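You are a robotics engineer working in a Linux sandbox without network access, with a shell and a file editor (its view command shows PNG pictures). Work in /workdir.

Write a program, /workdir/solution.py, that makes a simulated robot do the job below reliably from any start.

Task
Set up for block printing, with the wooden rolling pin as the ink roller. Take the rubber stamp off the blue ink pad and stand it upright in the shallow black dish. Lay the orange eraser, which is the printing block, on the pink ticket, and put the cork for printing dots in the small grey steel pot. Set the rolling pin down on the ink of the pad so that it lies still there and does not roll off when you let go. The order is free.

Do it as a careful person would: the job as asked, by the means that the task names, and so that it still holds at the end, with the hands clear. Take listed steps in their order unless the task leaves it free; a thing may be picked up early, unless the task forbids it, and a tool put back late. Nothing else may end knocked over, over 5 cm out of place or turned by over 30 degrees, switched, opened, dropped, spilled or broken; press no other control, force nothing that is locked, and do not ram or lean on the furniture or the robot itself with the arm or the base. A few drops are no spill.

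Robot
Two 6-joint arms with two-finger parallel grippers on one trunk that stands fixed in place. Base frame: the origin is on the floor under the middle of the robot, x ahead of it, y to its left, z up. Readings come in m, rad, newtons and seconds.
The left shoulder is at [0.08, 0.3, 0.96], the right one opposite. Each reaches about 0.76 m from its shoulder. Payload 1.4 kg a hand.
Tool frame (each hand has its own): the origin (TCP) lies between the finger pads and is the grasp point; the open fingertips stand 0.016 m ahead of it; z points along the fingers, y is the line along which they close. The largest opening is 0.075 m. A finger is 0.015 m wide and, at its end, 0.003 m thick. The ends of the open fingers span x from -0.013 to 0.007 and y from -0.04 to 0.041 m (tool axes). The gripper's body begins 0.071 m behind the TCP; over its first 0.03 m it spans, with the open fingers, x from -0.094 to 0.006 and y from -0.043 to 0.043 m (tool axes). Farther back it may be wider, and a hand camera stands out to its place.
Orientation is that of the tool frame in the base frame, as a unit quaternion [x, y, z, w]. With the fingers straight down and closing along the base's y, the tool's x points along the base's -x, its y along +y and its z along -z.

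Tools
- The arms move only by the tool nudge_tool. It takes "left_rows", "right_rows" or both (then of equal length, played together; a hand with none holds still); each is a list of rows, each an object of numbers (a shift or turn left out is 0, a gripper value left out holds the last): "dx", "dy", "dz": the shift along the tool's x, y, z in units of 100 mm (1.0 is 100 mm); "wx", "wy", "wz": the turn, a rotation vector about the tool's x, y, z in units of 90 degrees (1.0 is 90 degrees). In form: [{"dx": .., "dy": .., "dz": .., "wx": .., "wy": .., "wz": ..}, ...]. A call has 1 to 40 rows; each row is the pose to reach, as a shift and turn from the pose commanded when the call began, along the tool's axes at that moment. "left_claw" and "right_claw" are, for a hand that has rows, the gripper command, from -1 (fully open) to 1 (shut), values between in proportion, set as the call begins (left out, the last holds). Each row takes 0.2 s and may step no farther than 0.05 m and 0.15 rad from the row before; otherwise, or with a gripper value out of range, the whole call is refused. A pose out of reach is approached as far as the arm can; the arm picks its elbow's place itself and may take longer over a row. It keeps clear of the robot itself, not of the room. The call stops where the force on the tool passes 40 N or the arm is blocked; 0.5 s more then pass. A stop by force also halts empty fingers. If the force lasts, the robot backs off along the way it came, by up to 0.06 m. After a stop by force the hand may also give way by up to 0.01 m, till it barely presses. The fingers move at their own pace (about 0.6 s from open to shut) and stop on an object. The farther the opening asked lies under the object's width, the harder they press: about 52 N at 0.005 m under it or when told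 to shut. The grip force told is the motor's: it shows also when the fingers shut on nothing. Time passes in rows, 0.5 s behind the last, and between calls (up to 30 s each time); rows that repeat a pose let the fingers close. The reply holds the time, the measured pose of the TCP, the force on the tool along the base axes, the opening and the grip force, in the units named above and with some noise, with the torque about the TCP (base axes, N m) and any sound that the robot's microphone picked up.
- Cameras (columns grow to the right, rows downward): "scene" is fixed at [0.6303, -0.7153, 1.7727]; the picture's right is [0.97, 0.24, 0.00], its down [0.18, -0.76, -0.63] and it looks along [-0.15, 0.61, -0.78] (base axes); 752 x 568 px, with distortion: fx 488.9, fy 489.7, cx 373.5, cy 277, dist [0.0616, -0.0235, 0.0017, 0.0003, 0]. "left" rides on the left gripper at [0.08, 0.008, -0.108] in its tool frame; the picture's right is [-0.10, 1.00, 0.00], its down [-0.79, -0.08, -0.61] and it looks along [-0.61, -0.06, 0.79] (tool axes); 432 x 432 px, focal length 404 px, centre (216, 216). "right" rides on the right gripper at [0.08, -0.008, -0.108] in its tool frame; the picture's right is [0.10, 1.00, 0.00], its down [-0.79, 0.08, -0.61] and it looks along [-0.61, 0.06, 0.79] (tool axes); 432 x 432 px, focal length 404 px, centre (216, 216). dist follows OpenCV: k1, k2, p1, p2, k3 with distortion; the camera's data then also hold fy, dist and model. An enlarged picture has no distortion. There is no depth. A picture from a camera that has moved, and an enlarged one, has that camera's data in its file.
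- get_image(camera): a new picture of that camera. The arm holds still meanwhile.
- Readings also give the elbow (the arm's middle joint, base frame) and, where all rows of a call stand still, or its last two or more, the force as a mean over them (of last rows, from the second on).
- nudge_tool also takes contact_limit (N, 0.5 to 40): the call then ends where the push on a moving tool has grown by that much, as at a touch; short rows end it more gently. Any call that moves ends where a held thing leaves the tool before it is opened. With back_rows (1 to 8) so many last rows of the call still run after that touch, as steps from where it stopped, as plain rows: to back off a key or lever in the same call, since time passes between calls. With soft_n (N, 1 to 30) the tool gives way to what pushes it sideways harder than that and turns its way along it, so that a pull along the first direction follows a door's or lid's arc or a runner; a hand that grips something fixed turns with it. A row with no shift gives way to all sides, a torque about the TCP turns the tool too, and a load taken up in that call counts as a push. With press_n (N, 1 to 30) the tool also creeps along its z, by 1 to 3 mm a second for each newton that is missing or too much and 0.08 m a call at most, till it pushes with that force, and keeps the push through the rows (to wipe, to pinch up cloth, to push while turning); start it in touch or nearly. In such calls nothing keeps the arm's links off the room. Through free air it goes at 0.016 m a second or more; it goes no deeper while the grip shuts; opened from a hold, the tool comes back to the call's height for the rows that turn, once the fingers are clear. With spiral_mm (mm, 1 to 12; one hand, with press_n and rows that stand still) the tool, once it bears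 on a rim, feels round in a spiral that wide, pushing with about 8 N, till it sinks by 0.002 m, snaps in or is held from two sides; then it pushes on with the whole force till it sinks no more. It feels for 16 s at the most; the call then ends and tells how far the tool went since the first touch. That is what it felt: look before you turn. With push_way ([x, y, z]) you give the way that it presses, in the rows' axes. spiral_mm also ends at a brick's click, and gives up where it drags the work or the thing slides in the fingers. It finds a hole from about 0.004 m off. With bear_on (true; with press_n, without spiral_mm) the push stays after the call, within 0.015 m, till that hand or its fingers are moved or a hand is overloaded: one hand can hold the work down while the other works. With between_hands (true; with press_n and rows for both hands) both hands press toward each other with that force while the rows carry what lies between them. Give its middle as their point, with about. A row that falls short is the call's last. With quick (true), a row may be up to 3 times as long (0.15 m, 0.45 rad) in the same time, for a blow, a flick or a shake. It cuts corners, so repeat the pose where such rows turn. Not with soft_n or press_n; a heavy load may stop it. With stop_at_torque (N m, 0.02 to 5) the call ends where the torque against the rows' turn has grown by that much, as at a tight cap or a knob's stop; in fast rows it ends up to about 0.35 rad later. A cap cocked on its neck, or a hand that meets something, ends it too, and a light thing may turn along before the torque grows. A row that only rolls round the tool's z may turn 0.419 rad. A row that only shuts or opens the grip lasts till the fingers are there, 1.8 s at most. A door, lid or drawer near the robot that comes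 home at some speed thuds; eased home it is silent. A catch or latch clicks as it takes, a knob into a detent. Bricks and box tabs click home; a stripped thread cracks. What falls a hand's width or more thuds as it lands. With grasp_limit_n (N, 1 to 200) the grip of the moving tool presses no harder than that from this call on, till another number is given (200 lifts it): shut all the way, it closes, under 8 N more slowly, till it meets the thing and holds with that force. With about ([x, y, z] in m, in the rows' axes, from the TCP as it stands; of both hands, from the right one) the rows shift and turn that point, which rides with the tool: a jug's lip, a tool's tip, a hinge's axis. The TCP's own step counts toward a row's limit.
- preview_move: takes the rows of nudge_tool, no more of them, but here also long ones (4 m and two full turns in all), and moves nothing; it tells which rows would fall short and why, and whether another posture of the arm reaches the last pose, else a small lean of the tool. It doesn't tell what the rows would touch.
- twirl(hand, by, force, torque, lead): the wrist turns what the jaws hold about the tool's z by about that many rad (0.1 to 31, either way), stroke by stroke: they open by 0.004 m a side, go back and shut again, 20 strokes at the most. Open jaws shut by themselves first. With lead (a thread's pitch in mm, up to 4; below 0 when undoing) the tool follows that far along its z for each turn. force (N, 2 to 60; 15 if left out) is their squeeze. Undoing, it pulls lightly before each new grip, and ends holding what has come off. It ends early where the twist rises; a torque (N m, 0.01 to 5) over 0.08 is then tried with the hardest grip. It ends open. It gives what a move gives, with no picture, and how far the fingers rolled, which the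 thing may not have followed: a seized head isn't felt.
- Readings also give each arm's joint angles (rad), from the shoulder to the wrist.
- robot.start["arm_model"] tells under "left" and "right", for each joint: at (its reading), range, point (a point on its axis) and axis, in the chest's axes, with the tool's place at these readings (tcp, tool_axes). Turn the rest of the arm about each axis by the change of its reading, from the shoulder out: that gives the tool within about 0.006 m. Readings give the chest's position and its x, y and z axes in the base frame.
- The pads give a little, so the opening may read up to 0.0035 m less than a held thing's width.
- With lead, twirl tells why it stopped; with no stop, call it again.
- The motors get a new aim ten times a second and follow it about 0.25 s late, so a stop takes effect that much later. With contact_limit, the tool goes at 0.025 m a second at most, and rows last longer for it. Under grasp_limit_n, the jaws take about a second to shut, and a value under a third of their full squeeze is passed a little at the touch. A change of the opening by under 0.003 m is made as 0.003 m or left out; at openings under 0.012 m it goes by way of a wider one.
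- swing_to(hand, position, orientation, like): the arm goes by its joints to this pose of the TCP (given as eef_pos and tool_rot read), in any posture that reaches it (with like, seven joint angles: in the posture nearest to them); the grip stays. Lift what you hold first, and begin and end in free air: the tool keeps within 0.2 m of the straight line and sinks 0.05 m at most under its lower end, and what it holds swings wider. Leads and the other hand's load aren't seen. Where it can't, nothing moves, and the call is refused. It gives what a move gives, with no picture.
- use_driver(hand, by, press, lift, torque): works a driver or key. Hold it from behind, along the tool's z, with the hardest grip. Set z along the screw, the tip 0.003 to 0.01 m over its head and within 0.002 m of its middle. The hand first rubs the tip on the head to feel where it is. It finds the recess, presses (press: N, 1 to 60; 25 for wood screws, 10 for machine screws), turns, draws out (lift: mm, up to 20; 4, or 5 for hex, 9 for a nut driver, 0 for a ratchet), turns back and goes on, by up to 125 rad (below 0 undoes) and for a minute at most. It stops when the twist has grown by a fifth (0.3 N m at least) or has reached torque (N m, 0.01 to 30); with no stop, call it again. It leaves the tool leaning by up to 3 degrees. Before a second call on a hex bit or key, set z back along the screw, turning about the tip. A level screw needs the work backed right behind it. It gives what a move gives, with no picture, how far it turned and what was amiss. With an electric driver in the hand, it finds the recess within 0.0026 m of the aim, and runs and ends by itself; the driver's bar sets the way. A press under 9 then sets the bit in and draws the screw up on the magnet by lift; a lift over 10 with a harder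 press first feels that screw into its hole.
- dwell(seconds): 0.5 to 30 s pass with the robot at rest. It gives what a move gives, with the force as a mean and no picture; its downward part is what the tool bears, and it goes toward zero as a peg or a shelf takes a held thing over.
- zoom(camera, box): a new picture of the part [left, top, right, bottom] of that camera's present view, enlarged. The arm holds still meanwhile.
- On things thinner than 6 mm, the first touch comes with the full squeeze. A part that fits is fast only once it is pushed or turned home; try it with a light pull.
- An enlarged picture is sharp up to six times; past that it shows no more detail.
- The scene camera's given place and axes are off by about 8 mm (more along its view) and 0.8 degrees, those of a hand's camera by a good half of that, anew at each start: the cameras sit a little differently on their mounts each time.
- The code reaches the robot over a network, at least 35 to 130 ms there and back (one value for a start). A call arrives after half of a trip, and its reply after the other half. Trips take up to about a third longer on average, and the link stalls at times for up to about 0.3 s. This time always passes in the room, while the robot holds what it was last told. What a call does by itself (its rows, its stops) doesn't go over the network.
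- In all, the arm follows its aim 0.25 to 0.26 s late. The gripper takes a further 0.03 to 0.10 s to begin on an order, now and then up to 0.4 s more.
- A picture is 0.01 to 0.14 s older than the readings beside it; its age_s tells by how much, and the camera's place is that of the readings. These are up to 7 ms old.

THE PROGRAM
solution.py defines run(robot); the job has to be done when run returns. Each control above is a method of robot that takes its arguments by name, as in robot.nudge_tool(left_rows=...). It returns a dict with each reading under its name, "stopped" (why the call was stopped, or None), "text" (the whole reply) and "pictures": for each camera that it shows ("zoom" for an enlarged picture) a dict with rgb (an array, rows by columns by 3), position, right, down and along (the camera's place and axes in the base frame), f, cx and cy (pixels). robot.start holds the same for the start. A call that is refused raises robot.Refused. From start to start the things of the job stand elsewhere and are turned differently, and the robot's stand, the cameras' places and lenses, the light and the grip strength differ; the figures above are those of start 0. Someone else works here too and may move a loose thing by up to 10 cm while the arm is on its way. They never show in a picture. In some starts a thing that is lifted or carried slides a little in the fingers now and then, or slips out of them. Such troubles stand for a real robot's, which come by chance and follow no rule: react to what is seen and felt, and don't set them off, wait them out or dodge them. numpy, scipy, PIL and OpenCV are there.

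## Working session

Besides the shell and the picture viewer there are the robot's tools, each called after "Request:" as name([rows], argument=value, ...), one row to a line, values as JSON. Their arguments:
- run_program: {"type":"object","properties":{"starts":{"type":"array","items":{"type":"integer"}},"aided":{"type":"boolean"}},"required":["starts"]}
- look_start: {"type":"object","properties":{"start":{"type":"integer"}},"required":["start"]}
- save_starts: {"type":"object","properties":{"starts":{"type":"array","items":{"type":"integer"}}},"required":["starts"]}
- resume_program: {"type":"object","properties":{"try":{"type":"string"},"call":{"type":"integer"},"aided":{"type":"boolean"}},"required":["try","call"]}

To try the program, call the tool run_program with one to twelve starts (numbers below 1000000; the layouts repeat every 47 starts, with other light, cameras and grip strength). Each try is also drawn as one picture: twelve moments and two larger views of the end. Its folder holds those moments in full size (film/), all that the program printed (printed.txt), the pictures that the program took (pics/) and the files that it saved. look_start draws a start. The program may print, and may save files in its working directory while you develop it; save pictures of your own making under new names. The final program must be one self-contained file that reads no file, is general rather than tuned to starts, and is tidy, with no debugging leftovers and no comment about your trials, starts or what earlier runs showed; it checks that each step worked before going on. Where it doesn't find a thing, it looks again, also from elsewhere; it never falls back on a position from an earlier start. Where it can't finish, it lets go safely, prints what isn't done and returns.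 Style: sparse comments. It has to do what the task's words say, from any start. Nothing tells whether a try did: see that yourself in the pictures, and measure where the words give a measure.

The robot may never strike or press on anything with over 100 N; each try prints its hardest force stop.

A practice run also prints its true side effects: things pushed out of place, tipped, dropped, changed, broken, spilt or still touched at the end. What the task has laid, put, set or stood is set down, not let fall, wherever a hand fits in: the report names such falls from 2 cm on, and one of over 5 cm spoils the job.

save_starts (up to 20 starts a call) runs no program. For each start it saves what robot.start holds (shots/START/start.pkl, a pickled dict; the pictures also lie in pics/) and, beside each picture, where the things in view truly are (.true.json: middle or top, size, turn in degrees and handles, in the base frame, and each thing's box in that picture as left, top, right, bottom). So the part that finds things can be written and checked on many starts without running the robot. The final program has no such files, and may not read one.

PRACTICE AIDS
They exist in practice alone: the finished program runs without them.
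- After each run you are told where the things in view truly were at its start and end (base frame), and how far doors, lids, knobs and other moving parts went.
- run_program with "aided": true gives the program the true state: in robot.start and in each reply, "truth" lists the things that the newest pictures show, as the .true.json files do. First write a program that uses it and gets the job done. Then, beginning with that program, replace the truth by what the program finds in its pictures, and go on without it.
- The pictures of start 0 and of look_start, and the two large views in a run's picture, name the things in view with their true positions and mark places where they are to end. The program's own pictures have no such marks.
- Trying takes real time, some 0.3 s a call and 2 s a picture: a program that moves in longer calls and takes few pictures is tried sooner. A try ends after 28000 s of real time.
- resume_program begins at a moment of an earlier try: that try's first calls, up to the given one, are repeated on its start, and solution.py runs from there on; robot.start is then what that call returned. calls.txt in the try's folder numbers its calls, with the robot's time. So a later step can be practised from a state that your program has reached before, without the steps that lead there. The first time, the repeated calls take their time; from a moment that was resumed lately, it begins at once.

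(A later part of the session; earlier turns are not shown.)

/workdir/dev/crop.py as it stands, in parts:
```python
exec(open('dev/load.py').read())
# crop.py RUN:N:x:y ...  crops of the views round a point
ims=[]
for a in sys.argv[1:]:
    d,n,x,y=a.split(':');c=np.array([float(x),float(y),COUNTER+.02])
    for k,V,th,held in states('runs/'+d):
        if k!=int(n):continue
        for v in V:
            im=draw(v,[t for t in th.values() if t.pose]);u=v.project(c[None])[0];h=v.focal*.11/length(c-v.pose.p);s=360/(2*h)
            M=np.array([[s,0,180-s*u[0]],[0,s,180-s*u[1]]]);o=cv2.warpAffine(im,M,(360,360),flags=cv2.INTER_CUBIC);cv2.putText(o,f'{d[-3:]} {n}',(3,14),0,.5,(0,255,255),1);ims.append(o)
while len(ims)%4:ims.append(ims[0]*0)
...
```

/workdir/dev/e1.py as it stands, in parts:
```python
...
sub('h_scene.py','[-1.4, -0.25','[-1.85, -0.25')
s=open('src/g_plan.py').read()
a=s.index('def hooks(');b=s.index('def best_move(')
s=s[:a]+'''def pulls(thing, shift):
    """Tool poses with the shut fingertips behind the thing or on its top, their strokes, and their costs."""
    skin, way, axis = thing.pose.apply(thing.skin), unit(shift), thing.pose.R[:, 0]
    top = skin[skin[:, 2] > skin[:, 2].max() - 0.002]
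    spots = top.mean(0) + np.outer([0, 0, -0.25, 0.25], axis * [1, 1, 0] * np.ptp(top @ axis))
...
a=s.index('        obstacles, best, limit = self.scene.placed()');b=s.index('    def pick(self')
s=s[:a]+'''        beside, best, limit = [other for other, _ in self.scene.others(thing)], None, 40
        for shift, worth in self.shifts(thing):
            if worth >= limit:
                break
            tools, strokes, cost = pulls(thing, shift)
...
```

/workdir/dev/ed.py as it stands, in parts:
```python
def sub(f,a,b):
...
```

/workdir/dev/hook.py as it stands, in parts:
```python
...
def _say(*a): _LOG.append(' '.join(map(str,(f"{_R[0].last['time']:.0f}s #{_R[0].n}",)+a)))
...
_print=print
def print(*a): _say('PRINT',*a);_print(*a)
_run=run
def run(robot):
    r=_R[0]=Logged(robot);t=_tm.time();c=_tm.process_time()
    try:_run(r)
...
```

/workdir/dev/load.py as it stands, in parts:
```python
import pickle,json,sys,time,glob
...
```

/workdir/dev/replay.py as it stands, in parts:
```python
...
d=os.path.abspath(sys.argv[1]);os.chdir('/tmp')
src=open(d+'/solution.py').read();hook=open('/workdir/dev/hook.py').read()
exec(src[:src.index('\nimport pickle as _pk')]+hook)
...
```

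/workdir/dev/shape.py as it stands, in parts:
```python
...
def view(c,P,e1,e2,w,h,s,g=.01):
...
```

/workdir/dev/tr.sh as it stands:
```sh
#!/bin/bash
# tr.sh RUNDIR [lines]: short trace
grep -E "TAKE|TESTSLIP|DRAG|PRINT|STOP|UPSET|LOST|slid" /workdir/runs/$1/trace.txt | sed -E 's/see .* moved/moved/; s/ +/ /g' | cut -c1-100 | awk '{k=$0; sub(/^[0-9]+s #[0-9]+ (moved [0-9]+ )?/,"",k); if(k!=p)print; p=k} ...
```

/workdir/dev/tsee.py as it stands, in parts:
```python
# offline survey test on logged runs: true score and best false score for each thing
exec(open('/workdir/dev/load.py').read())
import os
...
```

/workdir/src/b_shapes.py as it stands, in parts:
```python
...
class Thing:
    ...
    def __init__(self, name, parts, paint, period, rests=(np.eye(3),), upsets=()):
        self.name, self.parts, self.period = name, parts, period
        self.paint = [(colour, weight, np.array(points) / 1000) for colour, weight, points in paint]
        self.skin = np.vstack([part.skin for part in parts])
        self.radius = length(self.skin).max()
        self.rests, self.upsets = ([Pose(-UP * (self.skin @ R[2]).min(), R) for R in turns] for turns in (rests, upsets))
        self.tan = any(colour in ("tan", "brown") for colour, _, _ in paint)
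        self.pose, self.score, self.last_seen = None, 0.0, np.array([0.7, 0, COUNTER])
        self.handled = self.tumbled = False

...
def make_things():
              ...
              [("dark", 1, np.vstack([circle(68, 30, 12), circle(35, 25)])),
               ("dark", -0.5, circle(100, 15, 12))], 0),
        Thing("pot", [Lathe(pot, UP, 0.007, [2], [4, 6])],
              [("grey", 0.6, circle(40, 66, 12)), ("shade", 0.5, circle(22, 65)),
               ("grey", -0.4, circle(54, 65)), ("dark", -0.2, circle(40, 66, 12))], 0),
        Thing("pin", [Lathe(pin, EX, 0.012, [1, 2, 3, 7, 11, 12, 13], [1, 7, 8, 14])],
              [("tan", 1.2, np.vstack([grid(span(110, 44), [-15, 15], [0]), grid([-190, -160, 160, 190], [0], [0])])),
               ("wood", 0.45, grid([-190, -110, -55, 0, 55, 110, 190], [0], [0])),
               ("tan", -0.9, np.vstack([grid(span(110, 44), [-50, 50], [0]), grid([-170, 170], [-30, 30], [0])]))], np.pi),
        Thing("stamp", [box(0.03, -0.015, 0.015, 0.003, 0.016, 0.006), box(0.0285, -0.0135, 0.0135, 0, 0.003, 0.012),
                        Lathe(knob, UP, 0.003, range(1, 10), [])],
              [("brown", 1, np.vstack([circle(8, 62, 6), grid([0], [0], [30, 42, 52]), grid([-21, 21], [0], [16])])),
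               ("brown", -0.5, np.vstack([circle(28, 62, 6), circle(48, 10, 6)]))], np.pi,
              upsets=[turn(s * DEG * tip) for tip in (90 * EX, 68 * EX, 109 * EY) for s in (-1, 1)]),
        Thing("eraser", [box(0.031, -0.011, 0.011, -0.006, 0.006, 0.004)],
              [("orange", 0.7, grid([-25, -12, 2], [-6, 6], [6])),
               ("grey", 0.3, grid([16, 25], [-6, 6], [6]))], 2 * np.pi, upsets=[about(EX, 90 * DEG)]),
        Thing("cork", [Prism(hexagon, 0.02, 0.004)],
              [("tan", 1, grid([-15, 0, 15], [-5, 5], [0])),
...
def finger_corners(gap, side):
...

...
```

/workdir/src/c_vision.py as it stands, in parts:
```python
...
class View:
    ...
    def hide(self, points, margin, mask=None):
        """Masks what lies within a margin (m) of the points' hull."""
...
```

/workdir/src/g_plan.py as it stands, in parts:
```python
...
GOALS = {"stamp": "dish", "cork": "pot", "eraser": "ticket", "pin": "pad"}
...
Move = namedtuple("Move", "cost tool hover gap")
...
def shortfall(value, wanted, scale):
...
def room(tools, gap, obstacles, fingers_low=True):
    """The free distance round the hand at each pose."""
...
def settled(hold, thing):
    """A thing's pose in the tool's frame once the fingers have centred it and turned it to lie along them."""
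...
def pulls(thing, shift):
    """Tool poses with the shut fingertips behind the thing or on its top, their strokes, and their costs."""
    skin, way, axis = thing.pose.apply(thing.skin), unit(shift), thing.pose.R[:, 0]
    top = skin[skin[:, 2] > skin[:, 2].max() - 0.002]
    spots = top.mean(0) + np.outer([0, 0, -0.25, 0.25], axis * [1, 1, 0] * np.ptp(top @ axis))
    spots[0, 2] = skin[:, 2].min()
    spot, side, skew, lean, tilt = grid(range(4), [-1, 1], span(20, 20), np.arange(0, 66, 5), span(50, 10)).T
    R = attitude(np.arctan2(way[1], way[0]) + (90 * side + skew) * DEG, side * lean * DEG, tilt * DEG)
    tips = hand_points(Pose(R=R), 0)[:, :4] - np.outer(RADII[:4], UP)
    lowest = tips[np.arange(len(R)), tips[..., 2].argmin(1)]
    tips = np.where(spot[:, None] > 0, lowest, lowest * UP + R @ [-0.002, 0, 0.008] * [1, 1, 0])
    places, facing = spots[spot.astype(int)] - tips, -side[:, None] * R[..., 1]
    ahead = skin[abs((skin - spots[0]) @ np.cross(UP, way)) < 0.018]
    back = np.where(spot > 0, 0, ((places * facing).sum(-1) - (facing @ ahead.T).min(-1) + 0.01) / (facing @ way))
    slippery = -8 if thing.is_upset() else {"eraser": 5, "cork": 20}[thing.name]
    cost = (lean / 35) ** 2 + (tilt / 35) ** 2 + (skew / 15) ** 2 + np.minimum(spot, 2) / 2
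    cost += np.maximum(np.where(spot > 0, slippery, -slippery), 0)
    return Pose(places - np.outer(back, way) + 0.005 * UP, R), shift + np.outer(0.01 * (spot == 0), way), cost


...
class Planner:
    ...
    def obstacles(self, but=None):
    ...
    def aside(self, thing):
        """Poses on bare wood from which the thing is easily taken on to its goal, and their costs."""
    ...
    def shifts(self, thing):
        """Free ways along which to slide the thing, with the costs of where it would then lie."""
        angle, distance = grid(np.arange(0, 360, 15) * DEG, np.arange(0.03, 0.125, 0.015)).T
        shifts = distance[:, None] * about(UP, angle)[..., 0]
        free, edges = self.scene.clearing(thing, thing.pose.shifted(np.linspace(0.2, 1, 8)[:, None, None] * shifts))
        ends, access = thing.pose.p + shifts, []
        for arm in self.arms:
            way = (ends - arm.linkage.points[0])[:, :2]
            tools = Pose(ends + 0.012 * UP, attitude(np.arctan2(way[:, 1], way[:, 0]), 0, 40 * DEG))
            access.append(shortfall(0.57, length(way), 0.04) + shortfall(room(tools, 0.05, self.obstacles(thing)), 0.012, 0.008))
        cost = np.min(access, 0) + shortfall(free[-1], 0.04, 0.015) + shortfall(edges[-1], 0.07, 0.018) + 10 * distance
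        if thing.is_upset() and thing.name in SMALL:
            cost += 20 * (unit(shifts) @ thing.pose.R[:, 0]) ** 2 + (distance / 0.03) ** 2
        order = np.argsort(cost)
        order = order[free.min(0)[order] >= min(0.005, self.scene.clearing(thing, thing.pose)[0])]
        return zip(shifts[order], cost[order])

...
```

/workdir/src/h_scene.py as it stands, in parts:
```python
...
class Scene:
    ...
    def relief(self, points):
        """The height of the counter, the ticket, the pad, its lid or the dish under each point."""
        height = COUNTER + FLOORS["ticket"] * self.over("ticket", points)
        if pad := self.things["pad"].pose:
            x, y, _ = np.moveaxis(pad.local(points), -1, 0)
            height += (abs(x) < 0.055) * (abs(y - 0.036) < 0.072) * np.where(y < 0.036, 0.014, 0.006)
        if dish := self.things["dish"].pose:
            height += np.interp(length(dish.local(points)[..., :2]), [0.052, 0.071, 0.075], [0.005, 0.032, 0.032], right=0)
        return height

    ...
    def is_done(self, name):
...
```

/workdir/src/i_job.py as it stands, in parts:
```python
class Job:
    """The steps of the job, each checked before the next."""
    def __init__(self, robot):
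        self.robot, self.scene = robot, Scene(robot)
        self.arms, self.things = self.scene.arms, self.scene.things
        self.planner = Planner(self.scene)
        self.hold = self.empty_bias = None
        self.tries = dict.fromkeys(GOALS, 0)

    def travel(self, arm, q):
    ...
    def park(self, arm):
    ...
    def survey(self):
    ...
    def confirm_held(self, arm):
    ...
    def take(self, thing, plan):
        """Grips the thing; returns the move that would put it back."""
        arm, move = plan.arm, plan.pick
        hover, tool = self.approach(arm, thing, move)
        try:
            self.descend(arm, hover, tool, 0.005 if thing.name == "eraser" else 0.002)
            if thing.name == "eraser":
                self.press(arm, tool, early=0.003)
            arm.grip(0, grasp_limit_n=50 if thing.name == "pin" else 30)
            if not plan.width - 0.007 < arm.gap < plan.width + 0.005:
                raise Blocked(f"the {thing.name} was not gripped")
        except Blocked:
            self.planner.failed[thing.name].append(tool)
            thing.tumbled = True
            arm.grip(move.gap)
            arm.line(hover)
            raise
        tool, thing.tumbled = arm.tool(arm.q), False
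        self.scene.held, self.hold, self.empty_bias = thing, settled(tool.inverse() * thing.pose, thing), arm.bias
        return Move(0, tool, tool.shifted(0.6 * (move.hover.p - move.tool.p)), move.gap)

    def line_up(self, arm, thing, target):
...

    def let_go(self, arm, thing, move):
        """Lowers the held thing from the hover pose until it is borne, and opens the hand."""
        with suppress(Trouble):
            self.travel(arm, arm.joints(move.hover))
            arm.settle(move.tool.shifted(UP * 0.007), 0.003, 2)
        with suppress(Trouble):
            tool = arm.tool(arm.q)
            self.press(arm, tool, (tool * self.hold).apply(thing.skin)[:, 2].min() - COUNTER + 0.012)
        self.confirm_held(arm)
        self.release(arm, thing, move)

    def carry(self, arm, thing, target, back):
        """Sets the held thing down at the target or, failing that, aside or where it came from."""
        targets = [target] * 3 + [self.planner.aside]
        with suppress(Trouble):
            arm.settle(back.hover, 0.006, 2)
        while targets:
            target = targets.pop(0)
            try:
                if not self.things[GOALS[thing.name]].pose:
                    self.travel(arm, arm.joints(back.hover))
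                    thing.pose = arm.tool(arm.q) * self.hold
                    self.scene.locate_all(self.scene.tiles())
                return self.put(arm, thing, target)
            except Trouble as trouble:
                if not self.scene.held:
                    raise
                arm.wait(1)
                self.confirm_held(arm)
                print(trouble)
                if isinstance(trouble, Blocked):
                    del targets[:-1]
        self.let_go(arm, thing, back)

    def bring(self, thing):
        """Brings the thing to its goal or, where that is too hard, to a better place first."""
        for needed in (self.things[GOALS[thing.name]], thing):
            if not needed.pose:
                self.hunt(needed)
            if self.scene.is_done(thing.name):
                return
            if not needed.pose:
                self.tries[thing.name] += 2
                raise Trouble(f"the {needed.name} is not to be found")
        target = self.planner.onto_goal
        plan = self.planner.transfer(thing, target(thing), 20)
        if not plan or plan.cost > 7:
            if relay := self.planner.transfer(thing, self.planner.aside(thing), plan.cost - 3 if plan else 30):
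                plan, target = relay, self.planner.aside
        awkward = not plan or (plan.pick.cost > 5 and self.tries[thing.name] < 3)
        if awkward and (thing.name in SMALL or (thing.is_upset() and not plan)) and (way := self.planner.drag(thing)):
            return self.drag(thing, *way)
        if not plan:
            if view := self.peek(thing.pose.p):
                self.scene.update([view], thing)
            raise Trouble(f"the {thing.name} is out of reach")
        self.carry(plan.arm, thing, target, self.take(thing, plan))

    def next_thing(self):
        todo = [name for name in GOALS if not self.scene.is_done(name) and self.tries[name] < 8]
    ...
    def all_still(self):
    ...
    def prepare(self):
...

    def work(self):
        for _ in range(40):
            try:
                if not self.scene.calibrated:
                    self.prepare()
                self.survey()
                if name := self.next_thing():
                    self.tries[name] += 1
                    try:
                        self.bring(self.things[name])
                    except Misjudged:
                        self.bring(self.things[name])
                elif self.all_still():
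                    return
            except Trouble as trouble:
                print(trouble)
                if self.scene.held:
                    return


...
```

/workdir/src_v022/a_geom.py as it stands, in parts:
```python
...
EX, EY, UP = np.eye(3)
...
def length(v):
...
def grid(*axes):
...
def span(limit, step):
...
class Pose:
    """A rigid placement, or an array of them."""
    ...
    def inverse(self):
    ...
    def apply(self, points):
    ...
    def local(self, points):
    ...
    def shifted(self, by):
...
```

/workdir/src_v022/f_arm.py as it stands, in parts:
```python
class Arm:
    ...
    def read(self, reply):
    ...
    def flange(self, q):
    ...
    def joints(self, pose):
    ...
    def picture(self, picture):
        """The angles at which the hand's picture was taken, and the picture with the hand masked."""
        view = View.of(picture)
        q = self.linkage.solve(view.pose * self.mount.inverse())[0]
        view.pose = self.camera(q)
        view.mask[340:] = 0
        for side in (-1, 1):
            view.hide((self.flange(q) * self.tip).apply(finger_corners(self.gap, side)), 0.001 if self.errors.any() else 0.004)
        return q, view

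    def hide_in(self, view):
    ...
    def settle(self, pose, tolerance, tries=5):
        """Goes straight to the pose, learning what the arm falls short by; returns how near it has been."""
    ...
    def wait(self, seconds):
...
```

```bash
cd /workdir; cp -r src src_v024; cat dev/ed.py; cat > /tmp/e.py <<'EOF'
import sys; sys.path.insert(0,'/workdir/dev')
from ed import sub
sub('src/i_job.py','''        targets = [target] * 3 + [self.planner.aside]
        with suppress(Trouble):
            arm.settle(back.hover, 0.006, 2)
        while targets:
''','''        try:
            arm.settle(back.hover, 0.006, 2)
        except Trouble:
            arm.wait(1)
        self.confirm_held(arm)
        targets = [target] * 3 + [self.planner.aside]
        while targets:
''')
sub('src/g_plan.py','np.outer(0.01 * (spot == 0), way)','np.outer(0.018 * (spot == 0), way)')
EOF
python3 /tmp/e.py; cat dev/tslip.py; cat dev/tdrop.py; awk 'length>120{print FILENAME":"FNR": "length}' src/*.py
```

```text
def sub(f,a,b):
    f='/workdir/src/'+f if '/' not in f else f
    s=open(f).read();assert s.count(a)==1,(f,s.count(a),a);open(f,'w').write(s.replace(a,b))


_done=set();_line_up=Job.line_up
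def _slip(s,arm,thing,target):
    if thing.name in _done: return _line_up(s,arm,thing,target)
    _done.add(thing.name)
    rng=np.random.default_rng(int(s.scene.overview.rgb.sum())%100000+len(_done))
    move=s.planner.place(arm,thing,s.hold,arm.gap+.002,target(thing))
    way=np.vstack([arm.q,route(arm,arm.joints(move.hover),arm.gap,s.planner.obstacles(thing),s.hold.apply(thing.skin[::3]))])
    u=rng.uniform(.15,1);arm.follow([way[1],way[1]+u*(way[2]-way[1])],.02)
    _say('TESTSLIP',thing.name,round(u,2),(arm.tool(arm.q)*s.hold).p*1e3)
    arm.grip(OPEN);arm.grip(0);raise Trouble('test slip')
Job.line_up=_slip


_done=set();_put=Job.put
def _tipput(s,arm,thing,target):
    if thing.name in _done or thing.name=='pin': return _put(s,arm,thing,target)
    _done.add(thing.name)
    rng=np.random.default_rng(int(s.scene.overview.rgb.sum())%100000+len(_done))
    def tipped(t):
        _,(poses,cost)=s.planner.aside(t)
        keep=np.argsort(cost)[:2500];poses,cost=poses[keep],cost[keep]
        Rs={'stamp':[[about(EX,a*DEG) for a in(-50,50)],[about(EY,a*DEG) for a in(-75,75)]][int(rng0<.3)],'cork':[about(EY,a*DEG) for a in(-80,80)],'eraser':[about(EX,a*DEG) for a in(-72,-80,72,80)]}[t.name]
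        R=np.concatenate([about(UP,poses.yaw)@r for r in Rs]);p=np.concatenate([poses.p]*len(Rs))*[1,1,0]
        p[:,2]=COUNTER+(.001 if t.name!='eraser' else .004)-(R[:,2]@t.skin.T).min(-1)
        return None,(Pose(p,R),np.tile(cost,len(Rs)))
    rng0=rng.random()
    press=Job.press;Job.press=lambda *a:None
    try:return _put(s,arm,thing,tipped)
    finally:Job.press=press
Job.put=_tipput
src/b_shapes.py:111: 121
src/b_shapes.py:168: 123
src/f_arm.py:60: 127
src/g_plan.py:265: 129
src/h_scene.py:41: 123
```

```bash
cd /workdir; cat > /tmp/e.py <<'EOF'
import sys; sys.path.insert(0,'/workdir/dev')
from ed import sub
J='i_job.py'
sub(J,'self.hold = self.empty_bias = None','self.holder = self.hold = self.empty_bias = self.way_back = None')
sub(J,'''        """Grips the thing; returns the move that would put it back."""
''','')
sub(J,'''        self.scene.held, self.hold, self.empty_bias = thing, settled(tool.inverse() * thing.pose, thing), arm.bias
        return Move(0, tool, tool.shifted(0.6 * (move.hover.p - move.tool.p)), move.gap)
''','''        self.scene.held, self.holder, self.empty_bias = thing, arm, arm.bias
        self.hold = settled(tool.inverse() * thing.pose, thing)
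        self.way_back = Move(0, tool, tool.shifted(0.6 * (move.hover.p - move.tool.p)), move.gap)
''')
sub(J,'''    def let_go(self, arm, thing, move):
        """Lowers the held thing from the hover pose until it is borne, and opens the hand."""
''','''    def let_go(self):
        """Lowers the held thing where it came from until it is borne, and opens the hand."""
        arm, thing, move = self.holder, self.scene.held, self.way_back
''')
sub(J,'''    def carry(self, arm, thing, target, back):
        """Sets the held thing down at the target or, failing that, aside or where it came from."""
        try:
            arm.settle(back.hover, 0.006, 2)
''','''    def carry(self, arm, thing, target):
        """Sets the held thing down at the target or, failing that, aside."""
        try:
            arm.settle(self.way_back.hover, 0.006, 2)
''')
sub(J,'self.travel(arm, arm.joints(back.hover))','self.travel(arm, arm.joints(self.way_back.hover))')
sub(J,'''        self.let_go(arm, thing, back)
''','')
sub(J,'''        self.carry(plan.arm, thing, target, self.take(thing, plan))
''','''        self.take(thing, plan)
        self.carry(plan.arm, thing, target)
''')
s=open('/workdir/src/i_job.py').read()
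i=s.index('    def work(self):')
s=s[:i]+'''    def advance(self):
        """Looks over the counter and does the next step; tells whether none is left."""
        if not self.scene.calibrated:
            self.prepare()
        self.survey()
        if not (name := self.next_thing()):
            return self.all_still()
        self.tries[name] += 1
        try:
            self.bring(self.things[name])
        except Misjudged:
            self.bring(self.things[name])
        return False

    def work(self):
        for _ in range(40):
            try:
                if self.advance():
                    break
            except Exception as trouble:
                print(trouble)
            if self.scene.held:
                with suppress(Trouble):
                    self.let_go()
            if self.scene.held:
                break
        for arm in self.arms:
            with suppress(Trouble):
                self.park(arm)


def run(robot):
    job = Job(robot)
    job.work()
    for name, goal in GOALS.items():
        if not job.scene.is_done(name):
            print(f"not done: the {name} is not in its place ({goal})")
'''
open('/workdir/src/i_job.py','w').write(s)

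sub('b_shapes.py','''        self.rests, self.upsets = ([Pose(-UP * (self.skin @ R[2]).min(), R) for R in turns] for turns in (rests, upsets))
''','''        self.rests, self.upsets = ([Pose(-UP * (self.skin @ R[2]).min(), R) for R in Rs] for Rs in (rests, upsets))
''')
sub('b_shapes.py','''               ("tan", -0.9, np.vstack([grid(span(110, 44), [-50, 50], [0]), grid([-170, 170], [-30, 30], [0])]))], np.pi),
''','''               ("tan", -0.9, np.vstack([grid(span(110, 44), [-50, 50], [0]), grid([-170, 170], [-30, 30], [0])]))],
              np.pi),
''')
sub('f_arm.py','''        view.mask[340:] = 0
        for side in (-1, 1):
            view.hide((self.flange(q) * self.tip).apply(finger_corners(self.gap, side)), 0.001 if self.errors.any() else 0.004)
''','''        view.mask[340:] = 0
        tool, margin = self.flange(q) * self.tip, 0.001 if self.errors.any() else 0.004
        for side in (-1, 1):
            view.hide(tool.apply(finger_corners(self.gap, side)), margin)
''')
sub('g_plan.py','''            access.append(shortfall(0.57, length(way), 0.04) + shortfall(room(tools, 0.05, self.obstacles(thing)), 0.012, 0.008))
''','''            cramped = shortfall(room(tools, 0.05, self.obstacles(thing)), 0.012, 0.008)
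            access.append(shortfall(0.57, length(way), 0.04) + cramped)
''')
sub('h_scene.py','''            height += np.interp(length(dish.local(points)[..., :2]), [0.052, 0.071, 0.075], [0.005, 0.032, 0.032], right=0)
''','''            radius = length(dish.local(points)[..., :2])
            height += np.interp(radius, [0.052, 0.071, 0.075], [0.005, 0.032, 0.032], right=0)
''')
EOF
python3 /tmp/e.py; awk 'length>120{print FILENAME":"FNR": "length}' src/*.py
sed -i 's/move=s.planner.place(arm,thing,s.hold,/move=s.planner.place(arm,thing,arm.tool(arm.q),s.hold,/' dev/tslip.py
# dev hook: show tracebacks of unexpected exceptions
python3 - <<'EOF'
s=open('/workdir/dev/hook.py').read()
s=s.replace("def print(*a): _say('PRINT',*a);_print(*a)","""def print(*a):
    if isinstance(a[0],Exception) and not isinstance(a[0],Trouble):
        import traceback;a=('BUG',repr(a[0]),[f'{f.name}:{f.lineno}' for f in traceback.extract_tb(a[0].__traceback__)][-5:])
    _say('PRINT',*a);_print(*a)""")
open('/workdir/dev/hook.py','w').write(s)
EOF
dev/mk.sh dev/tslip.py
```

```text
(no output)
```

Request:
run_program(starts=[329,355], aided=true)

```text
start 329: the program ran to its end; ended at 1157 s after 600 calls; force stops 0; side effects: none; picture: runs/025_start329/film.png
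truly, at the start (base frame, m): rubber stamp middle [0.514, -0.143, 0.963], turned -90.0 degrees; dark dish middle [0.662, -0.364, 0.926], turned -154.0 degrees; eraser middle [0.694, -0.046, 0.916], turned 161.0 degrees; laundry ticket middle [0.609, 0.122, 0.911], turned -172.0 degrees; cork middle [0.491, -0.006, 0.92], turned 106.0 degrees; small steel pot middle [0.446, 0.196, 0.943], turned 119.0 degrees; rolling pin middle [0.426, -0.143, 0.938], turned -90.0 degrees; ink pad top [0.514, -0.143, 0.924], turned -90.0 degrees; ink pad middle [0.55, -0.143, 0.918], turned -90.0 degrees; cupboard door middle [0.427, -0.145, 0.51], turned to 0.0 degrees (shut 0.0, open 94.0)
truly, at the end (base frame, m): rubber stamp middle [0.664, -0.366, 0.953], turned -118.0 degrees; dark dish middle [0.663, -0.365, 0.926], turned -153.0 degrees; eraser middle [0.621, 0.118, 0.918], turned -179.0 degrees; laundry ticket middle [0.609, 0.122, 0.911], turned -172.0 degrees; cork middle [0.442, 0.197, 0.924], turned 79.0 degrees; small steel pot middle [0.446, 0.198, 0.943], turned 120.0 degrees; rolling pin middle [0.503, -0.153, 0.954], turned -109.0 degrees
truly, parts that move: cupboard door turns from 0 (shut) to 94 (open) degrees: 0 at the start, 0 to 0 on the way, 0 at the end
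the stamp has slipped out
the cork has slipped out
the eraser has slipped out
the eraser has slipped out
the pin has slipped out
something is not where it was
real 1421 cpu 172 sim 1156.6 calls 600

start 355: the program ran to its end; ended at 1439 s after 588 calls; force stops 0; side effects: rolling pin on the floor; stamp was dropped, not set down; rubber stamp was let fall 5 cm into its place; picture: runs/025_start355/film.png
truly, at the start (base frame, m): rubber stamp middle [0.589, -0.14, 0.963], turned -90.0 degrees; dark dish middle [0.668, -0.316, 0.926], turned -173.0 degrees; eraser middle [0.703, -0.022, 0.916], turned -59.0 degrees; laundry ticket middle [0.641, 0.232, 0.911], turned 1.0 degrees; cork middle [0.587, -0.03, 0.921], turned 147.0 degrees; small steel pot middle [0.445, 0.164, 0.943], turned -34.0 degrees; rolling pin middle [0.5, -0.14, 0.938], turned -90.0 degrees; ink pad top [0.589, -0.14, 0.924], turned -90.0 degrees; ink pad middle [0.625, -0.14, 0.918], turned -90.0 degrees; cupboard door middle [0.427, -0.095, 0.51], turned to 0.0 degrees (shut 0.0, open 94.0)
truly, at the end (base frame, m): rubber stamp middle [0.647, -0.308, 0.953], turned -108.0 degrees; dark dish middle [0.668, -0.316, 0.926], turned -173.0 degrees; eraser middle [0.643, 0.223, 0.918], turned -45.0 degrees; laundry ticket middle [0.641, 0.232, 0.911], turned 1.0 degrees; cork middle [0.439, 0.172, 0.924], turned -132.0 degrees; small steel pot middle [0.445, 0.165, 0.943], turned -34.0 degrees; rolling pin middle [0.404, -0.155, 0.028], turned -91.0 degrees; ink pad top [0.603, -0.14, 0.924], turned -93.0 degrees
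truly, parts that move: cupboard door turns from 0 (shut) to 94 (open) degrees: 0 at the start, 0 to 0 on the way, 0 at the end; tap lever turns from 0 (shut) to 40 (open) degrees: 0 at the start, 0 to 0 on the way, 0 at the end; tap spout turns from 0 (shut) to 60 (open) degrees: 0 at the start, 0 to 0 on the way, 0 at the end
the stamp has slipped out
something is not where it was
something is not where it was
the cork has slipped out
something is not where it was
the eraser has slipped out
the pin has slipped out
the pin is not to be found
the pin is not to be found
the pin is not to be found
not done: the pin is not in its place (pad)
real 1531 cpu 150 sim 1438.9 calls 588
```

```bash
cd /workdir; dev/tr.sh 025_start355 60; echo; dev/tr.sh 025_start329 60
```

```text
120s #52 TAKE stamp right 1.2/1.3 h30 l0 t50 [ 598.2 -136.8 982.9] gap 55
158s #72 TESTSLIP stamp 0.92 [ 667.3 -300.9 977.7]
169s #76 PRINT the stamp has slipped out
179s #83 DRAG cork right 5.2 h15 l0 t40 [599.3 -55.5 930.9] [-12.4 46.4 0. ]
207s #92 moved inf LOST ['cork']
207s #92 PRINT something is not where it was
219s #99 moved 0 LOST ['cork']
276s #117 DRAG cork right 5.2 h15 l0 t40 [599. -55.9 930.9] [-16.3 60.9 0. ]
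300s #126 moved inf LOST ['cork']
300s #126 PRINT something is not where it was
313s #133 moved 0 LOST ['cork']
370s #151 TAKE cork left 6.5/7.3 h-93 l20 t50 [593.4 -17. 933.4] gap 50
414s #172 TESTSLIP cork 0.85 [ 477. 140.7 1021.7]
424s #176 PRINT the cork has slipped out
435s #183 DRAG eraser left 13.8 h60 l-55 t10 [697.9 3.7 938.1] [-103.9 60. 0. ]
491s #211 DRAG eraser right 8.6 h80 l-50 t30 [702.2 -22.8 927.1] [-54.6 31.5 0. ]
513s #220 PRINT something is not where it was
526s #228 TAKE eraser left 5.0/5.0 h-49 l8 t50 [648. 26.3 928.4] gap 44
572s #253 TESTSLIP eraser 0.97 [650.5 230.1 955.3]
583s #257 PRINT the eraser has slipped out
593s #264 TAKE pin right 2.0/3.5 h-90 l27 t-20 [ 500.1 -129.8 943. ] gap 75
635s #285 TESTSLIP pin 0.61 [ 557.7 -133.3 988. ]
642s #289 PRINT the pin has slipped out
655s #297 moved 0 LOST ['pin']
885s #373 PRINT the pin is not to be found
885s #377 moved 0 LOST ['pin']
885s #377 TAKE cork left 0.4/1.6 h-26 l4 t20 [526.4 103.5 928.9] gap 41
902s #383 moved 0 LOST ['pin']
949s #413 moved 4 LOST ['pin', 'cork']
962s #421 moved 0 LOST ['pin']
1195s #498 PRINT the pin is not to be found
1195s #502 moved 0 LOST ['pin']
1429s #579 PRINT the pin is not to be found
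1429s #583 moved 0 LOST ['pin']
1439s #588 PRINT not done: the pin is not in its place (pad)

122s #52 TAKE stamp right 1.0/1.0 h-21 l0 t45 [ 500.9 -147.5 983.2] gap 55
159s #70 TESTSLIP stamp 0.77 [ 619.2 -302.7 972.8]
169s #74 PRINT the stamp has slipped out
179s #81 moved 0 UPSET ['stamp'] 
179s #81 DRAG stamp right 5.7 h-30 l25 t20 [ 586.4 -169.1 967.1] [-45. -77.9 0. ]
196s #87 moved 0 UPSET ['stamp'] 
243s #113 DRAG stamp right 5.7 h-15 l10 t30 [ 588.7 -163.6 967.7] [-19.4 -72.4 0. ]
261s #119 moved 0 UPSET ['stamp'] 
301s #140 TAKE cork left 0.7/1.4 h11 l-4 t30 [477.1 -10.6 928.6] gap 41
321s #146 moved 0 UPSET ['stamp'] 
344s #160 TESTSLIP cork 0.58 [ 457.1 118.5 1019.6]
354s #164 PRINT the cork has slipped out
364s #171 moved 0 UPSET ['stamp'] 
364s #171 TAKE cork left 0.5/1.9 h-53 l4 t10 [477.5 136.6 928.7] gap 41
382s #177 moved 0 UPSET ['stamp'] 
425s #204 moved 0 UPSET ['stamp'] LOST ['cork']
439s #212 moved 0 UPSET ['stamp'] 
439s #212 DRAG eraser right 7.8 h135 l-50 t-10 [708. -28.6 927. ] [-33.9 -33.9 0. ]
458s #219 moved 0 UPSET ['stamp'] 
495s #241 TAKE eraser right 4.4/6.3 h-11 l11 t50 [653.8 -66.7 929.2] gap 43
512s #247 moved 0 UPSET ['stamp'] 
539s #265 TESTSLIP eraser 0.23 [655.2 -27.4 978.3]
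550s #269 PRINT the eraser has slipped out
561s #276 moved 0 UPSET ['stamp'] 
561s #276 TAKE eraser right 3.5/5.8 h5 l8 t50 [643.4 -28.6 928.4] gap 44
579s #282 moved 0 UPSET ['stamp'] 
603s #299 STOPPED stopped in row 6 (right hand): the held thing left the tool; the commanded pose is
608s #301 PRINT the eraser has slipped out
620s #309 moved 0 UPSET ['stamp'] 
620s #309 TAKE pin right 0.3/0.4 h-91 l-7 t-10 [ 415.8 -141.1 938.2] gap 75
639s #316 moved 0 UPSET ['stamp'] 
658s #329 TESTSLIP pin 0.81 [ 480.3 -145.2 989.3]
666s #333 PRINT the pin has slipped out
678s #341 moved 0 UPSET ['stamp'] 
678s #341 DRAG stamp right 13.9 h-30 l10 t30 [ 589.7 -162.3 967.7] [-52.5 -90.9 0. ]
697s #347 moved 0 UPSET ['stamp'] 
739s #372 DRAG stamp right 13.1 h-30 l40 t0 [ 584.8 -160.8 964.9] [-45. -77.9 0. ]
757s #378 moved 3 UPSET ['stamp'] 
805s #404 TAKE pin right 0.1/0.1 h70 l0 t15 [ 470.7 -160.1 952.5] gap 75
822s #410 moved 0 UPSET ['stamp'] 
856s #432 PRINT something is not where it was
857s #435 moved 61 UPSET ['stamp'] 
862s #438 slid [ 3.8 0. -1.3 0. 2.1 0. ]
868s #444 moved 1 UPSET ['stamp'] 
904s #463 TAKE stamp right 2.3/5.9 h-26 l11 t15 [ 535.4 -222.9 934.2] gap 57
922s #469 moved 2 UPSET ['stamp'] 
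992s #506 TAKE eraser left 4.5/5.2 h-21 l-8 t50 [638.3 -8.7 928.2] gap 41
1045s #538 slid [ 2.5 -0. 2.9 0. 2. 0. ]
1071s #554 TAKE stamp right 1.0/1.0 h3 l0 t45 [472.1 -22.4 969.2] gap 55
```

View /workdir/runs/025_start355/film.png

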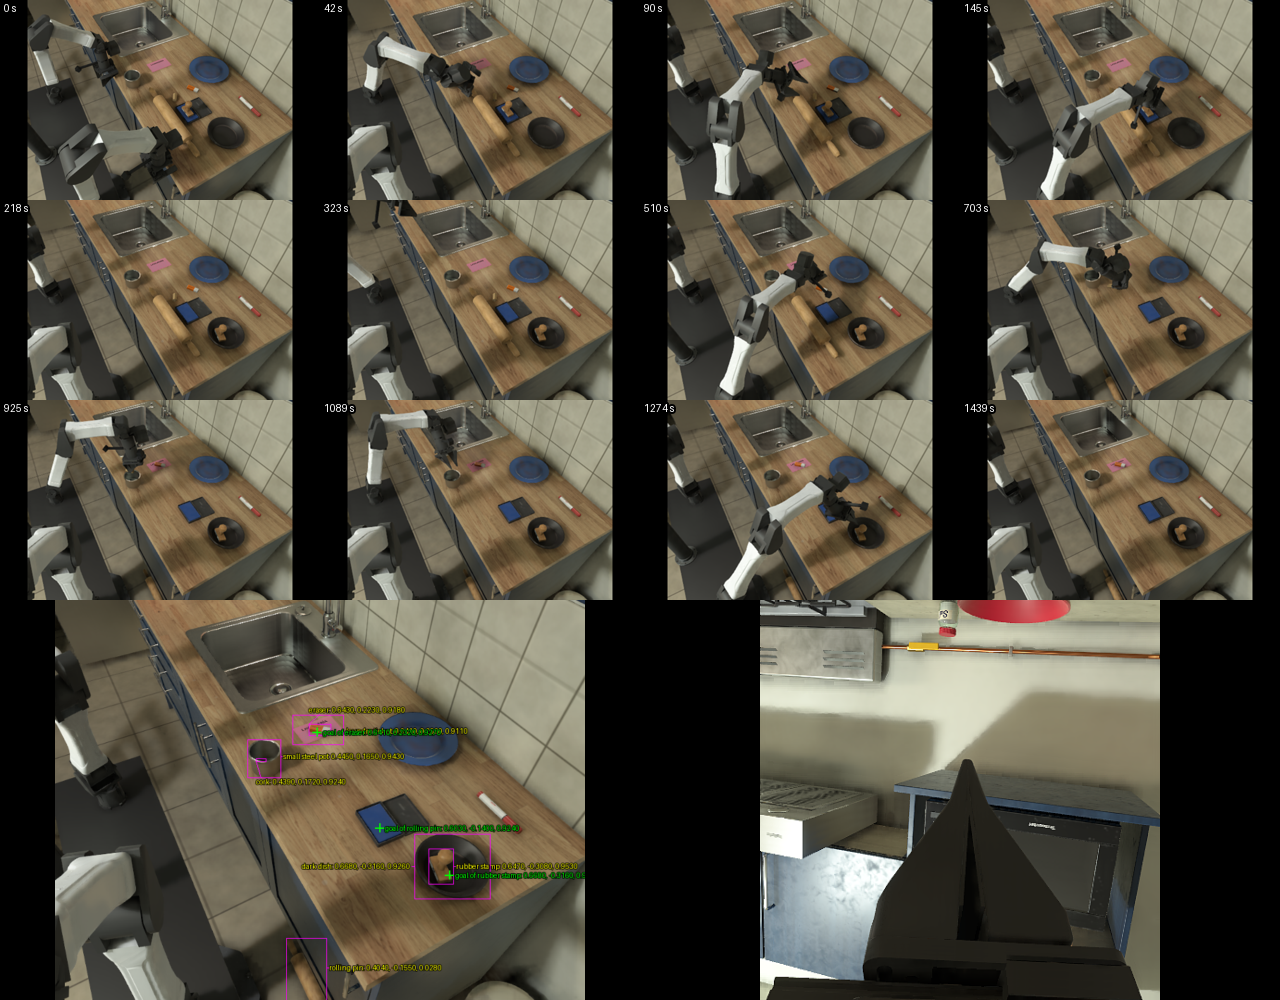

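```bash
cd /workdir; grep -E "#(8[0-9]|9[0-9]|1[0-5][0-9]) " runs/025_start355/trace.txt | grep -v "settle\|  reg" | cut -c1-190; python3 dev/crop.py 025_start355:83:.587:-.03 025_start355:89:.587:-.03 025_start355:92:.587:-.03 025_start355:99:.587:-.03  025_start355:117:.587:-.03 025_start355:126:.587:-.03 025_start355:133:.587:-.03 025_start355:151:.587:-.03
```

```text
179s #83   see tic 0.92/1.0>0.92 pad 0.81/1.0>0.82 dis 0.54/1.0>0.55 pot 0.78/1.0>0.78 pin 0.60/1.0>0.60 sta 0.63/1.0>0.79 era 0.79/1.0>0.79 cor 0.68/1.0>0.68 moved 0  
179s #83 DRAG cork right 5.2 h15 l0 t40 [599.3 -55.5 930.9] [-12.4  46.4   0. ]
192s #84   grip 0 -> 0.0 shift [-0.4  0.1  0.5]
203s #89   see pad 0.80/1.0 dis 0.58/1.0 pot 0.75/0.3 pin 0.65/0.7 sta 0.72/1.0 era 0.67/2.0 cor 0.62/1.0 moved 0  
207s #92   see pad 0.68/1.4 dis 0.58/1.0 pot 0.71/0.7 pin 0.61/0.7 sta 0.73/1.0 era 0.66/1.7 cor 0.14/1.1>0.38 moved inf  LOST ['cork']
207s #92 PRINT something is not where it was
219s #99   see tic 0.92/1.0>0.92 pad 0.81/1.0>0.82 dis 0.54/1.0>0.57 pot 0.78/1.0>0.78 pin 0.61/1.0>0.61 sta 0.79/1.0>0.79 era 0.78/1.0>0.78 cor 0.67/1.0>0.67 moved 0  LOST ['cork']
236s #104 PEEK [453.5 169.7 960. ] True
236s #104   see tic 0.96/0.2 pot 0.58/1.0>0.58 moved 2  LOST ['cork']
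263s #113 PEEK [660.   0. 910.] True
276s #117 DRAG cork right 5.2 h15 l0 t40 [599.  -55.9 930.9] [-16.3  60.9   0. ]
286s #118   grip 0 -> 0.0 shift [-0.   0.2  0.7]
297s #123   see cor 0.69/0.9>0.69 pad 0.78/1.0 dis 0.57/1.0 pot 0.73/0.3 pin 0.63/0.7 sta 0.74/1.0 era 0.67/2.0 moved 0  
300s #126   see pad 0.70/1.4 dis 0.58/1.0 pot 0.69/0.7 pin 0.62/0.7 sta 0.74/1.0 era 0.64/1.7 cor 0.18/1.2>0.38 moved inf  LOST ['cork']
300s #126 PRINT something is not where it was
313s #133   see tic 0.92/1.0>0.92 pad 0.81/1.0>0.82 dis 0.54/1.0>0.56 pot 0.78/1.0>0.78 pin 0.60/1.0>0.60 sta 0.79/1.0>0.79 era 0.78/1.0>0.78 cor 0.68/1.0>0.68 moved 0  LOST ['cork']
330s #138 PEEK [453.5 169.7 960. ] True
330s #138   see tic 0.74/0.1 pot 0.58/1.0>0.59 moved 1  LOST ['cork']
356s #147 PEEK [660.   0. 910.] True
370s #151 TAKE cork left 6.5/7.3 h-93 l20 t50 [593.4 -17.  933.4] gap 50
379s #152   grip 50 -> 50.1 shift [-0.5  0.5 -1.1]
390s #157   see cor 0.70/1.0>0.70 tic 0.75/0.1 pad 0.76/1.3 dis 0.55/0.8 pot 0.76/1.0 pin 0.57/1.5 sta 0.76/1.0 era 0.79/1.0 moved 0  
```

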